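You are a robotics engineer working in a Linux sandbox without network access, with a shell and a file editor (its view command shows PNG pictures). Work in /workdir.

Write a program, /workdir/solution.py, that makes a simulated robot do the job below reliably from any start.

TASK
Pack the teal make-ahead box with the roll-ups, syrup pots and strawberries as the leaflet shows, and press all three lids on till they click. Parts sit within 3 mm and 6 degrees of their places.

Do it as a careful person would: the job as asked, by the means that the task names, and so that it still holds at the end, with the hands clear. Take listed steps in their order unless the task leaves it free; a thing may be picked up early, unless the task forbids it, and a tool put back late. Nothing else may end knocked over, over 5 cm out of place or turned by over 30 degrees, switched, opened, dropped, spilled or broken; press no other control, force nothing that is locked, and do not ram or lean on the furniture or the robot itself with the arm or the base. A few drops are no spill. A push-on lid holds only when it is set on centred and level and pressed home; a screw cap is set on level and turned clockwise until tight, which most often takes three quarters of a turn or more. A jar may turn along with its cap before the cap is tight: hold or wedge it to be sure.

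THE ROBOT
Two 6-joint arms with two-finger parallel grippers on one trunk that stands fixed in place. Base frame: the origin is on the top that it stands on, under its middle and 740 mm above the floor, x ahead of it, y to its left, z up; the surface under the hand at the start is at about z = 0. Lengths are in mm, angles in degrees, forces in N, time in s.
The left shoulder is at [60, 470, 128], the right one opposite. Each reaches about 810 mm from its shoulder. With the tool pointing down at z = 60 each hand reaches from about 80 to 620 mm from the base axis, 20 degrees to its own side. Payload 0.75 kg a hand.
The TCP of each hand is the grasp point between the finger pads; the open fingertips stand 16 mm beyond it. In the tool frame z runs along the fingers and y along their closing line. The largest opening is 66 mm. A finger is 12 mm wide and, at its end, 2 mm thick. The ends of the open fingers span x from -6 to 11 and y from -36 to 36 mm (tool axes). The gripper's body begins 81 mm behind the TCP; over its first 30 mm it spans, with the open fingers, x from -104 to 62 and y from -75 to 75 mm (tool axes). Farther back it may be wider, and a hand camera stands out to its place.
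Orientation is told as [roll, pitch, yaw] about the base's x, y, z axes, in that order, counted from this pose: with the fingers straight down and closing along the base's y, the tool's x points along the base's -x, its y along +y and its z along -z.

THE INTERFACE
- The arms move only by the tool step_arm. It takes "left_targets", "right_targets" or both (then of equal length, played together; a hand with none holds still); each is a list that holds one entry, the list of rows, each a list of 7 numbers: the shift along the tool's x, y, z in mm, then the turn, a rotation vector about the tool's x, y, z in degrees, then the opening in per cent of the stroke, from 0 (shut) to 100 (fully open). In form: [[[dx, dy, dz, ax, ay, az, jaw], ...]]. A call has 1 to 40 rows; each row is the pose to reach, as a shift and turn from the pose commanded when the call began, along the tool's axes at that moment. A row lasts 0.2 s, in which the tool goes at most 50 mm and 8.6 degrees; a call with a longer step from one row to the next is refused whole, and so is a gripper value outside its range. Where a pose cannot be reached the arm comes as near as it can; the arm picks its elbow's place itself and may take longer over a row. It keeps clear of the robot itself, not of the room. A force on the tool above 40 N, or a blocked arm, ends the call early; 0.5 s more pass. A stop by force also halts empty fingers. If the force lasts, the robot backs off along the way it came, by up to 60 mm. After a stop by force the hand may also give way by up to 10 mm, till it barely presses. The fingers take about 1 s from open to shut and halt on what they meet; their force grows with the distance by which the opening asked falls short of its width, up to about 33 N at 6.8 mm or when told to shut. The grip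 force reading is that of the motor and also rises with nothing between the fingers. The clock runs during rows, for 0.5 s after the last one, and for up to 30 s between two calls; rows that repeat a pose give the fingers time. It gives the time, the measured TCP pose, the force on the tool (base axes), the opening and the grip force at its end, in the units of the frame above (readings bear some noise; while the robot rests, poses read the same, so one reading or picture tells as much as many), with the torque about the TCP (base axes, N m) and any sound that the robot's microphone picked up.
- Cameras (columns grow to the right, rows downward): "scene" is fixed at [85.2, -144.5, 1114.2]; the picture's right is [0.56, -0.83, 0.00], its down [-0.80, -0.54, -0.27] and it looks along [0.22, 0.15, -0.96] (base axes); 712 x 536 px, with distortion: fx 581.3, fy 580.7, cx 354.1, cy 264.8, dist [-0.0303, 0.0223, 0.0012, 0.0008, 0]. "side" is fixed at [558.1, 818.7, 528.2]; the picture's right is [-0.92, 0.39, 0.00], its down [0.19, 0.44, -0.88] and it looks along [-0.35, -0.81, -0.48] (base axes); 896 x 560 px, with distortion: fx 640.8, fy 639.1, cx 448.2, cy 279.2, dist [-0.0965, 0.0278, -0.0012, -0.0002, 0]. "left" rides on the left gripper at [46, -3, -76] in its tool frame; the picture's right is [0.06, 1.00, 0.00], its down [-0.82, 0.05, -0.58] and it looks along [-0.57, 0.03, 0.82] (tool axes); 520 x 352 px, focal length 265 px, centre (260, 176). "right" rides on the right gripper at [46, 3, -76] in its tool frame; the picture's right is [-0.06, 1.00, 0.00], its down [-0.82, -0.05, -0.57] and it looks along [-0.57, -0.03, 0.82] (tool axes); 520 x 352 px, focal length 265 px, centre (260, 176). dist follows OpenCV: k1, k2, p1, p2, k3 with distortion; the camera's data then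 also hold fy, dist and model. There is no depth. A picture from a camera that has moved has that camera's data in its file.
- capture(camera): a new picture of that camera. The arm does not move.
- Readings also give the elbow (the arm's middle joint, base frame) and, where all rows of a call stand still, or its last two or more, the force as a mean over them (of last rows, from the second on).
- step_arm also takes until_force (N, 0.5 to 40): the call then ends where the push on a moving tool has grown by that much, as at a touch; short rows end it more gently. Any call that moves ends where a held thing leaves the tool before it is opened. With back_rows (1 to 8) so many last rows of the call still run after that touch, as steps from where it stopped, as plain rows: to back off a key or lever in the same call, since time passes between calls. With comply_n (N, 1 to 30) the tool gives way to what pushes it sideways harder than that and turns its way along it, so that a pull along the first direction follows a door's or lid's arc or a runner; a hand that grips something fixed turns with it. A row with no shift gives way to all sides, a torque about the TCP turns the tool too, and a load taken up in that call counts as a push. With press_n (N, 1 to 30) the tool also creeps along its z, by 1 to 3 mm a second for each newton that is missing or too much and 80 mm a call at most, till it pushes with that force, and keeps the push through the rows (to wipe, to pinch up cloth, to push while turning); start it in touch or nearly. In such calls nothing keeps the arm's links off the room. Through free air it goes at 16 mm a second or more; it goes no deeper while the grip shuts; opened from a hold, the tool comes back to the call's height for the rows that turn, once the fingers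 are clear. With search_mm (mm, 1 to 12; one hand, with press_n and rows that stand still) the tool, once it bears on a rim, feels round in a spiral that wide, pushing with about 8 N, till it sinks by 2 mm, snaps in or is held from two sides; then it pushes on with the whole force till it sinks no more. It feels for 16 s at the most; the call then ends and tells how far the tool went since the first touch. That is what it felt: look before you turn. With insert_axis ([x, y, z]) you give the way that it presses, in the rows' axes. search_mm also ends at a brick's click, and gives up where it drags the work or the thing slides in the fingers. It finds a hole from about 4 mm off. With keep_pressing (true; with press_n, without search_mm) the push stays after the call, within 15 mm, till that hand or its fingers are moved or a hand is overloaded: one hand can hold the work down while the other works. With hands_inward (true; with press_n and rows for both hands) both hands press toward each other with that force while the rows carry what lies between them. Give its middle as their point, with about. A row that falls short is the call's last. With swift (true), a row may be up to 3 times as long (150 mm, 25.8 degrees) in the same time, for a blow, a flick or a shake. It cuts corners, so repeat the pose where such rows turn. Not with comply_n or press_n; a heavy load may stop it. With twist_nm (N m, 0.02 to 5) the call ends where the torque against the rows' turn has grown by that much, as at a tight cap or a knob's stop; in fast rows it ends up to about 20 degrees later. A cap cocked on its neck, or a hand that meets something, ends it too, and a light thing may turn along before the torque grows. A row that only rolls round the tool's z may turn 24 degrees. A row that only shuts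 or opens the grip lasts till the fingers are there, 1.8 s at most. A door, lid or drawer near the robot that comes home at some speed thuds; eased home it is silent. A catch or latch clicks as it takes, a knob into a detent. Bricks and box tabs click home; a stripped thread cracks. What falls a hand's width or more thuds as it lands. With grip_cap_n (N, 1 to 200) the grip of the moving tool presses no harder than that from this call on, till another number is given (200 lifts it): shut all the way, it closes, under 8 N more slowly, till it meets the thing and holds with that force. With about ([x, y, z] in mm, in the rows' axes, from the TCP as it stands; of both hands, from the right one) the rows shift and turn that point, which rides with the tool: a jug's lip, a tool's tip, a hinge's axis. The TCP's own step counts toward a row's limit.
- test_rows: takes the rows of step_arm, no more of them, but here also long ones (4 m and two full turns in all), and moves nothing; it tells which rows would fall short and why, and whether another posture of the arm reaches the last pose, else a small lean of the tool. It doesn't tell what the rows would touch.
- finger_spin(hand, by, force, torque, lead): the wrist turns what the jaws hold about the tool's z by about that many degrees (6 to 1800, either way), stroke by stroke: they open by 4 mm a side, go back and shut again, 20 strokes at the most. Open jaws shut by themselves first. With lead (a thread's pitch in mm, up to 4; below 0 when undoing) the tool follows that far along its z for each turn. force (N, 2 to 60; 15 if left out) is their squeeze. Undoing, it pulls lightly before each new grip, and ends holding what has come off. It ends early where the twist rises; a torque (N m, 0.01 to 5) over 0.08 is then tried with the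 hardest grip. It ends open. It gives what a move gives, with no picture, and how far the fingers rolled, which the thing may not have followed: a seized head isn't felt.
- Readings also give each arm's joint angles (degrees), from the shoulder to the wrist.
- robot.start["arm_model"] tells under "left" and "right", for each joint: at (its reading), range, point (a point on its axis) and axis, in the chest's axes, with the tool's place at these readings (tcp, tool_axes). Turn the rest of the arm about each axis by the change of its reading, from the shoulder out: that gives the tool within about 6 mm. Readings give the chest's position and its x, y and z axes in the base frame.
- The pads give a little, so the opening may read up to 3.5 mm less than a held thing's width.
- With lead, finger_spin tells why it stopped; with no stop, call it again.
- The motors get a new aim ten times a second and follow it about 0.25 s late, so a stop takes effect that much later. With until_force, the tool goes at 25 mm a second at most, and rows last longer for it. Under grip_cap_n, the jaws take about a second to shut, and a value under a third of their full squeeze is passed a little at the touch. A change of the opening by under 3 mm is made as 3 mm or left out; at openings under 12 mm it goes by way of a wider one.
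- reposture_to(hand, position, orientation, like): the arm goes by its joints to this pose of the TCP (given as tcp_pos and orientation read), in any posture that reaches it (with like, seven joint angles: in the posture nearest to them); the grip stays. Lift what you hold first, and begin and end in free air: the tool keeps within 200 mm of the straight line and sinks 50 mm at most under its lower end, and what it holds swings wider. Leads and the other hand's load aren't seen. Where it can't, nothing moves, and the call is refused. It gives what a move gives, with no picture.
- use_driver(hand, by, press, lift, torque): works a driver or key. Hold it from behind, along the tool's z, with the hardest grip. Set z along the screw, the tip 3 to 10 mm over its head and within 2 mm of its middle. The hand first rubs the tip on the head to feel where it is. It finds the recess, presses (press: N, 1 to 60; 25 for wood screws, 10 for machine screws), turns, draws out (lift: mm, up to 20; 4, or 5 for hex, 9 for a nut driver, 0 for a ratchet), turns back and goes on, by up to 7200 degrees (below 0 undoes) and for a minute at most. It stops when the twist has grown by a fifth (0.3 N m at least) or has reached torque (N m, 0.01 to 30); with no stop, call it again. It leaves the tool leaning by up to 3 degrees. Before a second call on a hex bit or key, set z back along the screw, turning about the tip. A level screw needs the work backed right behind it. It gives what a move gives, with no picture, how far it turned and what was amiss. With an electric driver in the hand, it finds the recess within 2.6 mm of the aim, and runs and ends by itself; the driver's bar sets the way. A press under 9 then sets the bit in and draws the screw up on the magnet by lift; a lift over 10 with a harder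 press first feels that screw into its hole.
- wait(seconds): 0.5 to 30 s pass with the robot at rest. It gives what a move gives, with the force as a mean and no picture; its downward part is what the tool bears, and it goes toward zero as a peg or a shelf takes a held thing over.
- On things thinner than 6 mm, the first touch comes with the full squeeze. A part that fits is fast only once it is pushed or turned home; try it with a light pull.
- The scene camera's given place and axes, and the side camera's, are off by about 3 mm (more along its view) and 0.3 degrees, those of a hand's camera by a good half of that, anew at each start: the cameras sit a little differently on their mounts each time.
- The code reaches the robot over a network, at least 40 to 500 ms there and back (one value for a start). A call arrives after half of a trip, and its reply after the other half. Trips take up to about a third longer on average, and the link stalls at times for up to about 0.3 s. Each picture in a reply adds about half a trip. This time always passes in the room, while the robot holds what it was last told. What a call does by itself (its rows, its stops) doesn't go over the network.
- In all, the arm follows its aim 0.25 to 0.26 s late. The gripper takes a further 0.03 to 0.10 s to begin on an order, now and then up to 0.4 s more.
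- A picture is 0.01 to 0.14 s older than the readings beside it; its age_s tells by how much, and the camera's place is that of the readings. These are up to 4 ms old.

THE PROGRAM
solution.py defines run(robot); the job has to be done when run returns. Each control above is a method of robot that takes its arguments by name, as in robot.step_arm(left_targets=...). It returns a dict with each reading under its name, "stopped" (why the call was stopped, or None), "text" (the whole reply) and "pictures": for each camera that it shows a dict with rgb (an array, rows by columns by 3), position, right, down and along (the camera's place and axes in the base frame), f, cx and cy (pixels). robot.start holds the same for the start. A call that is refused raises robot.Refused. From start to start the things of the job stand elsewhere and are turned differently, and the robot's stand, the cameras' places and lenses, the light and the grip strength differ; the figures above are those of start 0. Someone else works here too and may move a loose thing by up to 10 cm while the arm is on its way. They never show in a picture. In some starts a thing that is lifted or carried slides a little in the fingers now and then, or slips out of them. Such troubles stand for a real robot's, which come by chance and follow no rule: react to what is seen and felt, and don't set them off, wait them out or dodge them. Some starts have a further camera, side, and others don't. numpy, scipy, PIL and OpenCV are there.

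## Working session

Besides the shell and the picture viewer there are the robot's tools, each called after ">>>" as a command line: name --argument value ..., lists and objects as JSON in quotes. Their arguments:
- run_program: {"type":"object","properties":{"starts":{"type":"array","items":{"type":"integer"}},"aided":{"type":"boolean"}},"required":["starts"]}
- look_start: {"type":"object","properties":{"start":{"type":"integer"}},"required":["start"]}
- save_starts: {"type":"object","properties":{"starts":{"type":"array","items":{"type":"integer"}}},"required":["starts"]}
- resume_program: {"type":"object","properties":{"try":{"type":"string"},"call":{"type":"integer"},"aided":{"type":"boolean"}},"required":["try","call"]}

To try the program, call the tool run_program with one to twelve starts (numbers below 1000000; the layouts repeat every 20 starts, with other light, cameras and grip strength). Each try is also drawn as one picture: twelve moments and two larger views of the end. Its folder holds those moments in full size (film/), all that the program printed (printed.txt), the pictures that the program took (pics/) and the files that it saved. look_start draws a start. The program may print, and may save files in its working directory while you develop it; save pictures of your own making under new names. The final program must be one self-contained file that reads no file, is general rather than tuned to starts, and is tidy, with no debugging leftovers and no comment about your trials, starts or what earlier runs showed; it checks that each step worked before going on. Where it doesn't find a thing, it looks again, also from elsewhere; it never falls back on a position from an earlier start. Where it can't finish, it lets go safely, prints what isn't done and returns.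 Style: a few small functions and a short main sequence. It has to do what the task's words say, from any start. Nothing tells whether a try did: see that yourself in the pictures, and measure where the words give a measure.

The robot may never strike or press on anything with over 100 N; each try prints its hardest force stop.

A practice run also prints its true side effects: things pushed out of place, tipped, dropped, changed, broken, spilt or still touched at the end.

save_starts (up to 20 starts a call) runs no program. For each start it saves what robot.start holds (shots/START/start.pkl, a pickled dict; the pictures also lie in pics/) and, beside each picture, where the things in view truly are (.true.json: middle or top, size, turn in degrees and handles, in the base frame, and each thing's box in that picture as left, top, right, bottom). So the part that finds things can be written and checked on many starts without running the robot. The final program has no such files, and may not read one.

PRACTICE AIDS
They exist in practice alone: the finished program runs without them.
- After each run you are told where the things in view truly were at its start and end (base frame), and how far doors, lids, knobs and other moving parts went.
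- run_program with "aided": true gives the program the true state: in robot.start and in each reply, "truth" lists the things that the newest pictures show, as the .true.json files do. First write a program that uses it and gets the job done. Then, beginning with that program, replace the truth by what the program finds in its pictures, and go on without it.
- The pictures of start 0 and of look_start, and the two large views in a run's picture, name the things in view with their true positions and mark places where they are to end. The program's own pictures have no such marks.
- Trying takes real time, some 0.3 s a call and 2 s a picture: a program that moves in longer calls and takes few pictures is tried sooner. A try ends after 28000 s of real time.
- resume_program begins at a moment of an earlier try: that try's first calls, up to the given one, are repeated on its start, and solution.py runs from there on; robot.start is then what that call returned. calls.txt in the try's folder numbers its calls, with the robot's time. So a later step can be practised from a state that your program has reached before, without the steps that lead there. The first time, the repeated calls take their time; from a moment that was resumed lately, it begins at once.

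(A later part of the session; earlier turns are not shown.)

```bash
cd /workdir && ls runs | tail -8 && grep -E "^(SEEDS|RES|PRINT|-- (grasp|let_go|shift))" runs/059_*/trace.txt | cut -c1-170 | head -150
```

```text
058_start177
058_start178
058_start179
058_start180
059_start181
059_start182
059_start183
059_start190
runs/059_start181/trace.txt:-- grasp box left
runs/059_start181/trace.txt:-- let_go box left
runs/059_start181/trace.txt:-- grasp long divider right
runs/059_start181/trace.txt:-- let_go long divider box right
runs/059_start181/trace.txt:-- grasp short divider right
runs/059_start181/trace.txt:-- let_go short divider box right
runs/059_start181/trace.txt:-- grasp syrup pot left
runs/059_start181/trace.txt:-- let_go syrup pot box left
runs/059_start181/trace.txt:-- grasp syrup pot left
runs/059_start181/trace.txt:-- let_go syrup pot box left
runs/059_start181/trace.txt:-- grasp pot lid right
runs/059_start181/trace.txt:-- let_go pot lid syrup pot right
runs/059_start181/trace.txt:-- grasp pot lid right
runs/059_start181/trace.txt:-- let_go pot lid syrup pot right
runs/059_start181/trace.txt:-- grasp strawberry left
runs/059_start181/trace.txt:-- let_go strawberry box left
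runs/059_start181/trace.txt:SEEDS 61 [ 0.2 -0.4  0.  -1.7  0.6  1.8] z 1.81 tilt 1 true 0
runs/059_start181/trace.txt:-- grasp strawberry left
runs/059_start181/trace.txt:-- let_go strawberry box left
runs/059_start181/trace.txt:SEEDS 58 [ 0.  -0.  -0.1 -0.1  0.   0.6] z 1.95 tilt 0 true 0
runs/059_start181/trace.txt:-- shift strawberry right
runs/059_start181/trace.txt:-- grasp strawberry right
runs/059_start181/trace.txt:-- let_go strawberry box right
runs/059_start181/trace.txt:SEEDS 63 [ -1.1   0.5   0.1  -8.3 -12.6  -7.7] z 1.42 tilt 17 true 18
runs/059_start181/trace.txt:-- grasp strawberry left
runs/059_start181/trace.txt:-- let_go strawberry left
runs/059_start181/trace.txt:SEEDS 68 [ -0.1   0.4   0.5 -15.8   0.8  -7. ] z 0.84 tilt 17 true 0
runs/059_start181/trace.txt:-- grasp strawberry left
runs/059_start181/trace.txt:-- let_go strawberry box left
runs/059_start181/trace.txt:SEEDS 58 [ 0.  -0.3  0.2  0.4 -0.1 -0.3] z 2.00 tilt 0 true 0
runs/059_start181/trace.txt:RES True calls 52 tumbles 1 tilt 0
runs/059_start181/trace.txt:-- shift strawberry right
runs/059_start181/trace.txt:-- grasp strawberry right
runs/059_start181/trace.txt:-- let_go strawberry box right
runs/059_start181/trace.txt:SEEDS 65 [-0.4 -0.2  0.6  2.5  2.1 -1. ] z 1.74 tilt 3 true 0
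runs/059_start181/trace.txt:RES False calls 5 tumbles 0 tilt 0
runs/059_start181/trace.txt:-- shift strawberry right
runs/059_start181/trace.txt:-- grasp strawberry right
runs/059_start181/trace.txt:-- let_go strawberry box right
runs/059_start181/trace.txt:SEEDS 65 [ -0.4  -0.1  -0.   -9.1 -16.3  -6. ] z 1.46 tilt 20 true 18
runs/059_start181/trace.txt:-- grasp strawberry left
runs/059_start181/trace.txt:-- let_go strawberry left
runs/059_start181/trace.txt:SEEDS 65 [ 0.2 -0.3  0.1  1.   0.8 -6.5] z 1.47 tilt 2 true 0
runs/059_start181/trace.txt:-- grasp strawberry left
runs/059_start181/trace.txt:-- let_go strawberry box left
runs/059_start181/trace.txt:SEEDS 57 [ 0.2 -0.2  0.5  0.2 -0.5 -0.3] z 1.99 tilt 0 true 0
runs/059_start181/trace.txt:RES True calls 55 tumbles 1 tilt 0
runs/059_start181/trace.txt:-- shift strawberry right
runs/059_start181/trace.txt:-- grasp strawberry right
runs/059_start181/trace.txt:-- let_go strawberry box right
runs/059_start181/trace.txt:SEEDS 68 [-0.3  0.1  0.6  1.1  0.  -0.3] z 1.75 tilt 1 true 0
runs/059_start181/trace.txt:RES False calls 5 tumbles 0 tilt 0
runs/059_start181/trace.txt:-- shift strawberry right
runs/059_start181/trace.txt:-- grasp strawberry right
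runs/059_start181/trace.txt:-- let_go strawberry box right
runs/059_start181/trace.txt:SEEDS 67 [ -1.    1.2  -0.9  -4.8 -11.   -7.6] z 1.23 tilt 13 true 18
runs/059_start181/trace.txt:-- shift strawberry right
runs/059_start181/trace.txt:-- grasp strawberry right
runs/059_start181/trace.txt:-- let_go strawberry box right
runs/059_start181/trace.txt:SEEDS 65 [-0.9  0.6  0.4  8.3 -2.7 -7.1] z 1.23 tilt 5 true 29
runs/059_start181/trace.txt:-- shift strawberry right
runs/059_start181/trace.txt:-- grasp strawberry right
runs/059_start181/trace.txt:PRINT Setback: the fingers do not get round the strawberry
runs/059_start181/trace.txt:-- grasp strawberry left
runs/059_start181/trace.txt:PRINT Setback: the fingers do not get round the strawberry
runs/059_start181/trace.txt:-- shift strawberry right
runs/059_start181/trace.txt:-- grasp strawberry right
runs/059_start181/trace.txt:-- let_go strawberry box right
runs/059_start181/trace.txt:SEEDS 69 [ -1.6   0.3  -0.3  -3.8 -11.5  -5. ] z 0.54 tilt 13 true 18
runs/059_start181/trace.txt:-- shift strawberry left
runs/059_start181/trace.txt:-- grasp strawberry left
runs/059_start181/trace.txt:-- let_go strawberry box left
runs/059_start181/trace.txt:SEEDS 62 [-0.  -0.5  0.4  8.1 -4.4  0.3] z 1.19 tilt 9 true 29
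runs/059_start181/trace.txt:-- shift strawberry right
runs/059_start181/trace.txt:-- grasp strawberry right
runs/059_start181/trace.txt:PRINT Setback: the fingers do not get round the strawberry
runs/059_start181/trace.txt:-- shift strawberry right
runs/059_start181/trace.txt:-- grasp strawberry right
runs/059_start181/trace.txt:PRINT Setback: the fingers do not get round the strawberry
runs/059_start181/trace.txt:-- shift strawberry right
runs/059_start181/trace.txt:-- grasp strawberry right
runs/059_start181/trace.txt:PRINT Setback: stopped in row 7 (right hand): the force on the tool changed by as much as was asked; the commanded pose now lies on the row's 
runs/059_start181/trace.txt:-- shift strawberry right
runs/059_start181/trace.txt:-- grasp strawberry right
runs/059_start181/trace.txt:PRINT Setback: stopped in row 7 (right hand): the force on the tool changed by as much as was asked; the commanded pose now lies on the row's 
runs/059_start181/trace.txt:RES False calls 131 tumbles 0 tilt 29
runs/059_start181/trace.txt:-- shift strawberry right
runs/059_start181/trace.txt:-- grasp strawberry right
runs/059_start181/trace.txt:-- let_go strawberry box right
runs/059_start181/trace.txt:SEEDS 64 [ -0.9   0.4  -0.2 -10.  -16.5  -5.8] z 1.61 tilt 20 true 18
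runs/059_start181/trace.txt:-- grasp strawberry left
runs/059_start181/trace.txt:-- let_go strawberry left
runs/059_start181/trace.txt:SEEDS 64 [-0.2  0.1 -0.1  0.9 -1.4 -3.9] z 1.70 tilt 2 true 0
runs/059_start181/trace.txt:-- grasp strawberry left
runs/059_start181/trace.txt:-- let_go strawberry box left
runs/059_start181/trace.txt:SEEDS 70 [ 0.5 -0.1 -0.4 -1.4 -0.   1.5] z 1.68 tilt 1 true 0
runs/059_start181/trace.txt:RES True calls 55 tumbles 1 tilt 0
runs/059_start181/trace.txt:-- shift strawberry right
runs/059_start181/trace.txt:-- grasp strawberry right
runs/059_start181/trace.txt:-- shift strawberry right
runs/059_start181/trace.txt:-- grasp strawberry right
runs/059_start181/trace.txt:PRINT Setback: the fingers do not get round the strawberry
runs/059_start181/trace.txt:-- shift strawberry right
runs/059_start181/trace.txt:-- grasp strawberry right
runs/059_start181/trace.txt:PRINT Setback: stopped in row 7 (right hand): the force on the tool changed by as much as was asked; the commanded pose now lies on the row's 
runs/059_start181/trace.txt:-- shift strawberry right
runs/059_start181/trace.txt:-- grasp strawberry right
runs/059_start181/trace.txt:PRINT Setback: the fingers do not get round the strawberry
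runs/059_start181/trace.txt:-- shift strawberry right
runs/059_start181/trace.txt:-- grasp strawberry right
runs/059_start181/trace.txt:PRINT Setback: the fingers do not get round the strawberry
runs/059_start181/trace.txt:-- shift strawberry right
runs/059_start181/trace.txt:-- grasp strawberry right
runs/059_start181/trace.txt:PRINT Setback: the fingers do not get round the strawberry
runs/059_start181/trace.txt:-- shift strawberry right
runs/059_start181/trace.txt:-- grasp strawberry right
runs/059_start181/trace.txt:PRINT Setback: the fingers do not get round the strawberry
runs/059_start181/trace.txt:-- shift strawberry left
runs/059_start181/trace.txt:-- grasp strawberry left
runs/059_start181/trace.txt:-- let_go strawberry box left
runs/059_start181/trace.txt:SEEDS 69 [ 0.2  0.6 -0.1 -2.3  0.8 -4.3] z 0.99 tilt 4 true 18
runs/059_start181/trace.txt:-- shift strawberry left
runs/059_start181/trace.txt:-- grasp strawberry left
runs/059_start181/trace.txt:-- let_go strawberry box left
runs/059_start181/trace.txt:SEEDS 62 [-0.1 -0.3 -0.  10.8 -3.8  0.1] z 1.20 tilt 11 true 29
runs/059_start181/trace.txt:-- grasp strawberry left
runs/059_start181/trace.txt:-- let_go strawberry left
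runs/059_start181/trace.txt:SEEDS 64 [-0.7 -0.4  0.5 -2.2 -0.5 -0.9] z 1.92 tilt 2 true 29
runs/059_start181/trace.txt:-- grasp strawberry left
runs/059_start181/trace.txt:-- let_go strawberry box left
runs/059_start181/trace.txt:SEEDS 59 [ 0.1 -0.2 -0.5  1.5  0.9 -0.8] z 1.72 tilt 1 true 29
runs/059_start181/trace.txt:RES False calls 152 tumbles 0 tilt 29
runs/059_start181/trace.txt:-- shift strawberry right
runs/059_start181/trace.txt:-- grasp strawberry right
runs/059_start181/trace.txt:-- let_go strawberry box right
runs/059_start181/trace.txt:SEEDS 62 [ -0.8  -0.2  -0.  -34.8  -5.6  -7.2] z 0.83 tilt 35 true 18
runs/059_start181/trace.txt:-- shift strawberry right
runs/059_start181/trace.txt:-- grasp strawberry right
runs/059_start181/trace.txt:-- let_go strawberry box right
runs/059_start181/trace.txt:SEEDS 66 [-0.   0.1  0.2  3.   0.  -1.6] z 1.67 tilt 2 true 18
runs/059_start181/trace.txt:RES False calls 23 tumbles 0 tilt 18
runs/059_start182/trace.txt:-- grasp box left
runs/059_start182/trace.txt:-- let_go box left
runs/059_start182/trace.txt:-- grasp long divider right
runs/059_start182/trace.txt:-- let_go long divider box right
runs/059_start182/trace.txt:-- grasp short divider right
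runs/059_start182/trace.txt:PRINT Setback: the short divider does not go in
runs/059_start182/trace.txt:-- let_go short divider box right
runs/059_start182/trace.txt:-- grasp syrup pot left
runs/059_start182/trace.txt:-- let_go syrup pot box left
```

```bash
cd /workdir && wc -l dev/src/*.py && cat dev/src/g_job.py
```

```text
  172 dev/src/a_geometry.py
  253 dev/src/b_vision.py
  216 dev/src/c_parts.py
   70 dev/src/d_belief.py
  244 dev/src/e_arm.py
  302 dev/src/f_room.py
  596 dev/src/g_job.py
 1853 total


# ---------------------------------------------------------------- finding

STATIONS = [(x, y, 10) for x, n in ((120, 2), (260, 3), (400, 3)) for y in 150 * np.arange(-n, n + 1)]
VIEWS = [(40, 42, 290), (0, 55, 350), (-36, 55, 350), (-40, 42, 290)]     # swerve, slant and distance


def visit(room, arm, target, *view):
    """Points a hand's camera at a target as well as it can, the other hand being out of the way."""
    other, tool = room.other(arm), arm.overview(target, *view)
    if apart(other.pose, tool) < 280:
        other.park()
    arm.jaw = STROKE
    if arm.strain(tool) < 1.3:
        with suppress(Setback):
            arm.travel(tool)


def spot(room, thing, target, swerves=(0,)):
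    """Looks for a thing round a point, with the free hand that gets there best and as much broadside on as it can."""
    arm = min(room.free_arms(), key=lambda arm: arm.strain(arm.overview(target)))
    slants = [abs(wrap(heading(arm.overview(target, swerve)) - heading(thing.place()), 180)) for swerve in swerves]
    visit(room, arm, target, swerves[np.argmax(slants)])
    return room.look(arm.side, thing)[thing]


def whereabouts(room, thing):
    """Points at which to seek a lost thing: its last place, those that the scene camera hints at, the whole table."""
    last = (*thing.place()[:2, 3], 10)
    if thing.place()[2, 3] > -50:
        yield last
    for arm in room.arms.values():
        arm.park()
    hints = [sighting.place for sighting in room.sightings(room.capture("scene"), thing)[:3]]
    thing.hunches = thing.hunches[:1] + hints
    yield from (hint[:3, 3] for hint in hints)
    yield from sorted(STATIONS, key=lambda station: norm(np.subtract(station, last)))


def confirm(room, thing):
    """Seeks a thing that has just been sighted afresh from another side, till two looks agree or it is gone."""
    for swerves in ((40, -40), (15, -15), (40, -40)):
        first = thing.place()
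        thing.hunches = [] if thing.perched else [first]
        thing.lose()
        if not spot(room, thing, first[:3, 3], swerves) or apart(first, thing.place()) < 40:
            return


def find(room, thing):
    """Seeks a thing if it is lost."""
    for arm in room.arms.values():
        load = room.load(arm)
        if load and not thing.known and not room.look(room.other(arm).side, thing)[thing] and load.kind is LID:
            put_back(room, arm)
    targets = whereabouts(room, thing)
    while not thing.known:
        target = next(targets, None)
        if target is None:
            raise Stuck(f"the {thing.kind.name} is nowhere to be seen")
        if spot(room, thing, target):
            confirm(room, thing)


def calibrate(room, arm):
    """Looks at the box from several sides, till each of them agrees with the others."""
    agreed = 0
    for view in VIEWS * 3:
        find(room, room.box)
        visit(room, arm, carried(room.box.place(), (0, 0, 30)), *view)
        agreed = agreed + 1 if room.calibrate_arm(arm) else 1
        if agreed == len(VIEWS):
            return


def check_find(room, thing):
    """Has a find from above borne out from near by, and a plate also broadside on, which shows where it ends."""
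    if thing.known and thing.kind.plate:
        thing.loosen(variances(10, 0, 0, 0, 0, 0))
    if thing.known and (thing.rough or thing.kind.plate):
        if not spot(room, thing, thing.place()[:3, 3], (50, -50) if thing.kind.plate else (0,)):
            thing.lose()


def survey(room):
    """Finds the things from above, calibrates the arms, and checks each find."""
    for arm in room.arms.values():
        arm.park()
        room.calibrate_mount(arm.side)
    room.look("scene", *room.things)
    for arm in room.arms.values():
        calibrate(room, arm)
        visit(room, arm, room.box.place()[:3, 3] + np.multiply(SHOULDERS[arm.side], (0, 0.65, 0)))
        room.look(arm.side)
        arm.park()
    for thing in room.things:
        if thing.kind is not TRAY:
            check_find(room, thing)
            find(room, thing)


# ---------------------------------------------------------------- planning

CLEAR = 80                # at this height the fingertips pass over everything
CARRY = 100               # how high the underside of a carried thing is


@dataclass(eq=False)
class Seat:
    """Where a part belongs, on the part in the seat base or else on the table."""

    kind: Kind
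    base: object
    pose: np.ndarray
    meet: float           # from this far above it, the part may touch something
    drop: float = -1      # this far above it, the part is let go
    shy: float = 0        # how much higher than elsewhere the fingers take it here
    cant: float = 0       # how far it is let go tilted about x, against the side to which it is apt to roll
    widest: float = STROKE  # how far the fingers may open as they let it go
    play: float = 3       # how far it may lie off sideways
    stress: tuple = (1, 1)  # how much a miss along x and along y counts
    snaps: bool = False
    thing: Thing = None
    lead: tuple = (0, 0)  # how far it is aimed off, against the misses so far
    tries: int = 0
    done: bool = False

    def leeway(self):
        """Half of the way from a loose base to its own place."""
        loose = self.base and self.base.drop > 0
        return (self.base.place() - self.base.thing.place())[:2, 3] / 2 if loose else np.zeros(2)

    def place(self):
        """Its pose in the room; where its base lies off its own place, it meets that halfway."""
        if not self.base:
            return self.pose
        return level(*self.leeway()) @ upright(self.base.thing.place(), 0) @ self.pose

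    def bases(self):
        return [*self.base.bases(), self.base.thing] if self.base else []

    def jostle(self):
        """Allows for what it stands on having been nudged."""
        for base in self.bases():
            base.loosen(base.kind.doubt(0.8, 0, 0))

    def goal(self, turn=0, height=0):
        """The pose in which the part is held here."""
        return self.place() @ level(*self.lead, height, turn) @ pose(turn=(self.cant, 0, 0))

    def tool(self, turn, height=0):
        return self.goal(turn, height) @ inv(self.thing.pose)

    def offset(self):
        """How far the part is off: sideways, upward at its highest end, and in angle."""
        kind, T = self.kind, inv(self.place()) @ self.thing.place()
        cosine = max(min(level(yaw=turn)[:3, k] @ T[:3, k] for k in kind.axes) for turn in kind.turns)
        ends = kind.shape.bounds[-1, :2] * (1, 2 in kind.axes)
        angle = np.degrees(np.arccos(min(cosine, 1)))
        aside = abs(T[:2, 3]) + abs(self.leeway() @ self.place()[:2, :2])
        return np.array([norm(aside * self.stress), T[2, 3] + abs(T[2, :2]) @ ends, angle])

    def aim_off(self):
        """Makes up for a small miss the next time."""
        miss = (inv(self.place()) @ self.thing.place())[:2, 3] * np.minimum(self.stress, 1) ** 2
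        if norm(miss) < 4:
            self.lead = np.clip(self.lead - 0.6 * miss, -2, 2)

    def filled(self, margin=0):
        limits = np.add((self.play, 3.5, 4.5), np.multiply((0.15, 0, 0.3), self.tries)) + margin
        return (self.offset() < limits).all() and not self.thing.rolled()

    def nearly_filled(self):
        return self.drop > 0 and (self.offset() < (15, 4, 35)).all()

    def upset(self):
        """Whether the empty box has been moved well away, or a part is gone or, lying loose, has been nudged."""
        if not self.base:
            return self.done and not self.thing.bears() and not self.filled(15)
        return self.done and not (self.thing.known and (self.drop < 0 or self.filled(0.35)))


def free_spot(room):
    """The place for the box, clear of other things, where both hands reach it best."""
    slab = Shape([BOX.shape.bounds], 8)
    spots = [level(x, y, 0, -90) for x, y in product(range(175, 330, 5), range(-65, 130, 5))]
    spots.sort(key=lambda spot: apart(spot, level(195, 5)))
    return next((spot for spot in spots if room.clearance(slab, spot, room.box) > 12), upright(room.box.place(), 0))


def elbow_room(room, thing, tool, jaw):
    """How near the hand comes to the neighbours of a thing."""
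    return room.clearance(hand_shape(round(jaw)), tool, thing)


def jaw_for(room, thing, tool):
    """The widest opening round a thing that its neighbours allow."""
    jaws = np.minimum(thing.kind.girth(inv(thing.place()) @ tool) + np.array([16, 12, 9, 6, 4]), STROKE)
    gaps = np.array([elbow_room(room, thing, tool, jaw) for jaw in jaws])
    return jaws[np.argmax(gaps >= min(2, gaps.max() - 0.3))]


def awkwardness(room, arm, thing, tool, girth):
    strain = max(arm.strain(tool), arm.strain(raised(tool, CARRY)))
    if strain > 1.3:
        return 10 * strain
    gaps = np.array([elbow_room(room, thing, tool, girth + more) for more in (-2, 7)])
    return strain ** 4 + (np.maximum(5 - gaps, 0) ** 2).sum() / 60


def swerve_cost(arm, A, B):
    """A small cost for how far the wrist rolls between two tool poses."""
    return abs(joint_angles(arm.side, A)[5] - joint_angles(arm.side, B)[5]) / 1500


def options(room, thing, goal, fishing):
    """The cost of each arm and grip for taking a part from where it is to a goal."""
    for arm, grip in product(room.free_arms(), thing.kind.grips(fishing)):
        grips, girth = [level(yaw=turn) @ grip for turn in thing.kind.turns], thing.kind.girth(grip)
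        ends = [(awkwardness(room, arm, thing, goal @ grip, girth), goal @ grip) for grip in grips]
        ends = sorted(ends, key=lambda end: end[0])[:4]
        for grip in grips:
            tool = upright(thing.place()) @ grip
            cost = min(cost + swerve_cost(arm, tool, end) for cost, end in ends)
            cost += awkwardness(room, arm, thing, tool, girth)
            cost += apart(tool, arm.pose) / 2000 + swerve_cost(arm, arm.pose, tool) / 2
            cost += 0.3 * sum(norm(twist(inv(tool) @ failed) * (3, 3, 3, 1, 1, 1)) < 20 for failed in thing.tried)
            off_centre = thing.kind.soft and abs(carried(grip, PAD)[0]) > 5
            yield cost + 0.2 * norm(grip[:2, 2]) + 0.15 * off_centre, arm, grip


def plan(room, seat):
    """The best arm and grip, and whether they take the part to its seat or only out of the box, to start afresh."""
    thing = seat.thing
    plans = [] if thing.rolled() else [(*option, True) for option in options(room, thing, seat.goal(), False)]
    if thing.rolled() or thing.parent and thing.origin is not None and seat.offset()[0] > 4:
        plans += [(cost + 2, *way, False) for cost, *way in options(room, thing, thing.origin @ inv(thing.keel), True)]
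    return min(plans, key=lambda option: option[0])[1:]


# ---------------------------------------------------------------- handling

def backed(tool, height):
    """The tool drawn back along its axis till its tips are at least this high."""
    return tool @ pose((0, 0, max(0, height - carried(tool, PAD)[2]) / tool[2, 2]))


def above(thing, grip, height):
    """The pose of the open hand that looks at a thing on its way to a grip."""
    return backed(upright(thing.place()) @ grip, height) @ pose((thing.kind.peek, 0, 0))


def watch(room, arm, seat, busy=None):
    """Posts a hand where it sees a seat from the side; parks it if it holds something or would be in the way."""
    target, out = (*seat.place()[:2, 3], 50), np.sign(SHOULDERS[arm.side][1])
    post = min((arm.viewpoint(target, -yaw * out, 55, 350) for yaw in (110, 118, 126)),
               key=lambda tool: max(arm.strain(tool), 1.1))
    if room.load(arm) or arm.strain(post) > 1.3 or busy is not None and apart(post, busy) < 150:
        arm.park()
    elif norm(arm.miss(post)) > 25:
        arm.jaw = STROKE
        arm.travel(post)


def inspect(room, arm, seat, verdict=None):
    """Measures a part at its seat with the hand over it and with the other one.

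    Tells whether the part is seen, plainly missing (False) or neither, counting in an earlier verdict.
    """
    part, bases = seat.thing, seat.bases()
    near = room.look(arm.side, *bases, part)
    far = room.look(room.other(arm).side, *bases, *[part] * (part.held() or not near.get(part)))
    verdict = either(verdict, near.get(part), far.get(part))
    if part.held():
        feel(arm, part)
        verdict = either(verdict, room.measure(room.shots[arm.side], part))
        if verdict is False or part.pose[2, 2] > -0.82:
            give_up_hold(room, arm)
    hidden = part.kind is LID and room.box.covers(part.place())
    insist(room.box, hidden or either(near.get(room.box), far.get(room.box)) is not False)
    return verdict


def either(*verdicts):
    return max((verdict for verdict in verdicts if verdict is not None), default=None)


def insist(thing, there):
    if not there:
        thing.lose()
        raise Setback(f"the {thing.kind.name} is not where it was")


def feel(arm, thing):
    if not thing.kind.fills(arm.opening):
        raise Setback(f"the {thing.kind.name} is not between the fingers")


def approach(room, arm, seat, grip):
    """Brings the open hand over a part and measures it, from high and from low."""
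    thing = seat.thing
    thing.tried.append(upright(thing.place()) @ grip)
    hover = backed(thing.tried[-1], thing.span_z()[1] + 85)
    watch(room, room.other(arm), seat, hover)
    arm.jaw = STROKE
    arm.travel(min(hover @ pose((35, 0, 0)), hover, key=lambda tool: max(arm.strain(tool), 0.9)))
    verdict = room.look(arm.side, *thing.ancestors(), thing)[thing]
    insist(thing, verdict or thing.parent)
    arm.move(above(thing, grip, max(CLEAR, thing.span_z()[1] + 18)))
    if thing.parent:
        insist(thing, inspect(room, arm, seat, verdict) is not False)
    else:
        insist(thing, room.look(arm.side, thing)[thing])


def grasp(room, arm, thing, grip):
    """Closes the hand on the thing below it."""
    kind, tool = thing.kind, upright(thing.place()) @ grip
    arm.set_jaw(jaw_for(room, thing, tool))
    arm.move(above(thing, grip, thing.span_z()[1] + 5), pace=8, until_force=15)
    insist(thing, room.look(arm.side, thing)[thing] is not False)
    if kind is BERRY:
        room.note_seeds(arm.side, thing)
    tool = upright(thing.place()) @ grip
    arm.move(tool, pace=5, touch=True, until_force=15)
    if norm(arm.miss(tool)) > 4.5:
        raise Setback(f"the fingers do not get round the {kind.name}")
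    arm.set_jaw(0, grip_cap_n=kind.squeeze)
    insist(thing, kind.fills(arm.opening))
    if thing.origin is None or not thing.parent:
        thing.origin = upright(thing.place())
    thing.hold(arm, grip)


def pick_up(room, arm, thing, grip):
    grasp(room, arm, thing, grip)
    arm.move(raised(arm.pose, 25), pace=6, touch=True)
    feel(arm, thing)
    room.look(arm.side, thing)


def wiggle(arm, goal, radius):
    """Circles the tips round a goal, by the wrist alone."""
    angles = np.arange(1, 13) * np.pi / 5
    sizes = np.degrees(radius / 240) * np.r_[0.5, np.ones(9), 0.5, 0]
    turns = sizes[:, None] * np.c_[np.sin(angles), np.cos(angles), 2 * np.sin(1.5 * angles)]
    arm.move(*[goal @ pose((0, 0, -WRIST)) @ pose(turn=turn) @ pose((0, 0, WRIST)) for turn in turns], touch=True)


def carry(room, arm, seat):
    """Brings the part in a hand just over its seat; gives the turn in which it will go in."""
    thing = seat.thing
    turn = min(seat.kind.turns, key=lambda turn: awkwardness(room, arm, thing, seat.tool(turn), seat.kind.width)
               + swerve_cost(arm, arm.pose, seat.tool(turn)))
    top = CARRY - seat.pose[2, 3] - seat.kind.bottom
    arm.move(raised(arm.pose, max(0, CARRY - thing.span_z()[0])), pace=10, touch=True)
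    aside = [220 * np.sign(SHOULDERS[arm.side][1])] * (seat.kind is LID)    # the lid will hide the box
    for y in [*aside, 0]:
        arm.move(level(y=y) @ seat.tool(turn, top), pace=15)
        watch(room, room.other(arm), seat)
        inspect(room, arm, seat)
    thing.hunches = [seat.place() @ level(yaw=turn)]
    for height in (seat.meet + 14, seat.meet + 4):
        arm.move(seat.tool(turn, min(height, top)), pace=6)
    inspect(room, arm, seat)
    return turn


def lower(room, arm, seat, turn, height):
    """Takes the part in a hand down to a height over its seat, wiggling it if it catches."""
    for radius in (0, 1, 1.8, 2.6, 3.4):
        goal = seat.tool(turn, height)
        if apart(goal, arm.within_reach(goal)) > 5:
            give_up_hold(room, arm)
        if radius:
            wiggle(arm, goal, radius)
        else:
            arm.move(goal, pace=3, touch=True)
        arm.steer(goal)
        if height > seat.meet:
            return
        if radius or height > seat.meet - 6.5 or height == seat.drop > 0:
            seat.jostle()
            inspect(room, arm, seat)
        if not seat.base or seat.offset()[1] < max(height, 1.5) + 1.5 + 1.5 * seat.tries:
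            return
    raise Setback(f"the {seat.kind.name} does not go in")


def insert(room, arm, seat):
    """Takes the part in a hand to its seat and lowers it in, in steps too short to push hard."""
    seat.tries = min(seat.tries + 1, 4)
    turn = carry(room, arm, seat)
    for height in [seat.meet + 2, *np.arange(seat.meet - 5.5, seat.drop + 1, -7), seat.drop]:
        lower(room, arm, seat, turn, height)
        if seat.drop < 0 and height < seat.meet and seat.offset()[0] > seat.play + 0.5 + 0.5 * seat.tries:
            raise Setback(f"the {seat.kind.name} goes in beside its slot")
    if seat.drop > 0:
        arm.settle(seat.tool(turn, seat.drop))
    leave(room, arm, seat)


def open_up(arm, jaw):
    """Opens the fingers and lifts them a little; gives the pose in which they opened.

    If they wedge themselves between ribs, they shut again and open a little higher up.
    """
    jaw = max(jaw, arm.opening + 3.2)
    arm.set_jaw(jaw)
    low = arm.pose
    arm.move(low @ pose((0, 0, -13)), pace=4, touch=True)
    if arm.opening < arm.jaw - 1.2:
        arm.move(low, pace=3, touch=True)
        arm.set_jaw(0)
        arm.move(raised(low, 5), pace=3, touch=True)
        arm.set_jaw(jaw)
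    return low


def let_go(room, arm, thing, z, base=None, widest=STROKE):
    """Opens the fingers round a thing, which settles at about the height z, and draws them back."""
    place = open_up(arm, min(jaw_for(room, thing, arm.pose), widest)) @ thing.pose
    doubt = BOX.doubt(3, 0.3, 0.15) if thing is room.box else thing.kind.doubt(1.2, 0.8, 0.8)
    thing.rest(upright(place, z), doubt, base)
    arm.move(backed(arm.pose, max(CLEAR, thing.span_z()[1] + 18)), pace=8, touch=True)
    if thing.kind is BERRY:
        room.check_seeds(arm.side, thing)


def leave(room, arm, seat):
    let_go(room, arm, seat.thing, seat.pose[2, 3], seat.base and seat.base.thing, seat.widest)
    seat.jostle()


def shift(room, arm, seat, grip):
    """Moves a part that lies loose in its seat to its place."""
    if seat.tries > 1:
        seat.aim_off()
    seat.tries = min(seat.tries + 1, 4)
    grasp(room, arm, seat.thing, raised(grip, seat.shy))
    turn = min(seat.kind.turns, key=lambda turn: abs(wrap(heading(seat.tool(turn)) - heading(arm.pose))))
    arm.move(raised(arm.pose, 3.5), seat.tool(turn, 3.5), pace=2, touch=True)
    seat.jostle()
    inspect(room, arm, seat)
    arm.settle(seat.tool(turn, min(seat.drop, 3)))
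    leave(room, arm, seat)


def put_back(room, arm):
    """Sets what a hand holds down where it lay outside the box."""
    thing = room.load(arm)
    tool, height = thing.origin @ inv(thing.pose), arm.pose[2, 3] + CARRY - thing.span_z()[0]
    arm.travel(raised(tool, 25), height, pace=10, touch=True)
    arm.move(tool, pace=5, touch=True)
    let_go(room, arm, thing, thing.origin[2, 3])


def give_up_hold(room, arm):
    """Puts back a part that has tipped in the fingers, so that it can be taken afresh."""
    name = room.load(arm).kind.name
    put_back(room, arm)
    raise Setback(f"the {name} has tipped in the fingers")


def press(room, arm, seat):
    """Presses on the middle of a lid with the shut fingers, harder and harder till it clicks."""
    lid = seat.thing
    tools = [level(*carried(lid.place(), (0, 0, lid.kind.top)), yaw) @ DOWN @ pose(-np.array(PAD)) for yaw in ROUND]
    tool = min(tools, key=lambda tool: max(arm.strain(tool), 0.7) + swerve_cost(arm, arm.pose, tool)
               - elbow_room(room, lid, tool, 8) / 50)
    arm.set_jaw(8, grip_cap_n=200)
    arm.move(backed(tool, lid.span_z()[1] + 40))
    if arm.opening > 11:
        raise Setback("the fingers do not shut")
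    arm.move(raised(tool, 4), pace=6)
    arm.move(raised(tool, -3), pace=3, touch=True)
    for force in (20, 26, 30):
        if not arm.clicked:
            arm.send([arm.aim] * 25, press_n=force)
    arm.draw_back(80)
    seat.jostle()
    return arm.clicked


def recover(room):
    """After a setback: notes what has left the fingers, and draws low hands back."""
    for arm in [*room.arms.values()] * 2:
        thing = room.load(arm)
        with suppress(Setback):
            if thing and thing.kind.fills(arm.opening):
                arm.set_jaw(0)
            if thing and not thing.kind.fills(arm.opening):
                thing.lose()
            if carried(arm.pose, PAD)[2] < CLEAR + 15:
                if arm.jaw == 0 and not room.load(arm):
                    open_up(arm, arm.opening + 9)
                arm.draw_back(70)


def attempt(room, seat):
    """Takes the next step toward filling a seat."""
    thing = seat.thing
    find(room, thing)
    if thing.held():
        return insert(room, thing.parent, seat)
    arm, grip, direct = plan(room, seat)
    approach(room, arm, seat, grip)
    if seat.filled():
        seat.done = not seat.snaps or room.clicked()
        if seat.done or press(room, arm, seat):
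            return
        arm, grip, direct = plan(room, seat)
        approach(room, arm, seat, grip)
    if direct and seat.nearly_filled():
        return shift(room, arm, seat, grip)
    pick_up(room, arm, thing, grip)
    return insert(room, arm, seat) if direct else put_back(room, arm)


def fill(room, seat, taken):
    """Gets a part that isn't taken into a seat, trying again after setbacks."""
    spare = [thing for thing in room.things if thing.kind is seat.kind and thing not in taken]
    seat.thing = seat.thing or min(spare, key=lambda thing: (not thing.known, apart(thing.place(), seat.place())))
    seat.done = False
    for arm in room.arms.values():
        arm.clicked = False
    for _ in range(14):
        try:
            find(room, room.box)
            if seat.base and seat.base.upset():
                fill(room, seat.base, taken)
            attempt(room, seat)
        except Setback as trouble:
            print("Setback:", trouble)
            recover(room)
        if seat.done:
            seat.thing.tried, seat.lead = [], (0, 0)
            return
    raise Stuck(f"the {seat.kind.name} could not be put in place")


# ---------------------------------------------------------------- the job

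def leaflet():
    """The seats in the leaflet's order."""
    box = Seat(BOX, None, level(), 10, play=15)
    rack = Seat(RACK, box, level(-54.5, 0.3, 4.3), 51.7, drop=2.5, shy=2.5, play=0.85, stress=(0.65, 1.1),
                lead=(0.6, 0))
    pots = [Seat(POT, box, level(83, y, 4.4), 6.6) for y in (47, -47)]
    return [box, Seat(LONG, box, level(8, 0, 4, 90), 38.5, play=2, stress=(0.5, 1)),
            Seat(SHORT, box, level(61.1, 0, 4), 38.5, play=2, stress=(0.5, 1)), rack,
            *[Seat(ROLL, rack, level(0, y, 20.5), 9, drop=3, shy=3, play=1.8, stress=(1, 0.5)) for y in CRADLES],
            *pots, *[Seat(CAP, pot, level(z=30.8), 6.2, snaps=True) for pot in pots],
            *[Seat(BERRY, box, level(36.1, y, 4, 90), 9, drop=5.4, shy=6, cant=12, widest=44.2, play=2,
                   lead=(-0.2, 0.6)) for y in (47, -47)],
            Seat(LID, box, level(z=49), 7, play=6, snaps=True)]


def review(room, seats):
    """Measures what lies in the box once more, with each hand from above."""
    parts, verdicts = [seat for seat in seats if seat.base and seat.done], []
    for arm in room.arms.values():
        visit(room, arm, carried(room.box.place(), (0, 0, 30)), 0, 20, 240)
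        verdicts.append(room.look(arm.side, room.box, *[seat.thing for seat in parts if seat.drop > 0]))
    for seat in parts:
        if seat.kind is not POT and either(*[seen.get(seat.thing) for seen in verdicts]) is False:
            seat.thing.lose()


def finish(room):
    """Sets down whatever is still held, and parks the hands."""
    for arm in room.arms.values():
        try:
            if room.load(arm):
                put_back(room, arm)
            arm.park()
        except Setback as trouble:
            print("Setback:", trouble)


def run(robot):
    room, seats = Room(robot), leaflet()
    try:
        survey(room)
        seats[0].pose = free_spot(room)
        for seat in seats:
            if seat.kind is LID:
                review(room, seats)
            for due in chain(filter(Seat.upset, seats), [seat]):
                fill(room, due, [other.thing for other in seats])
    except (Setback, Stuck) as trouble:
        print("Stopped:", trouble)
    finish(room)
    undone = [seat.kind.name for seat in seats if not seat.done]
    print("Not done: " + ", ".join(undone) if undone else "The box is packed and its three lids have clicked.")
```

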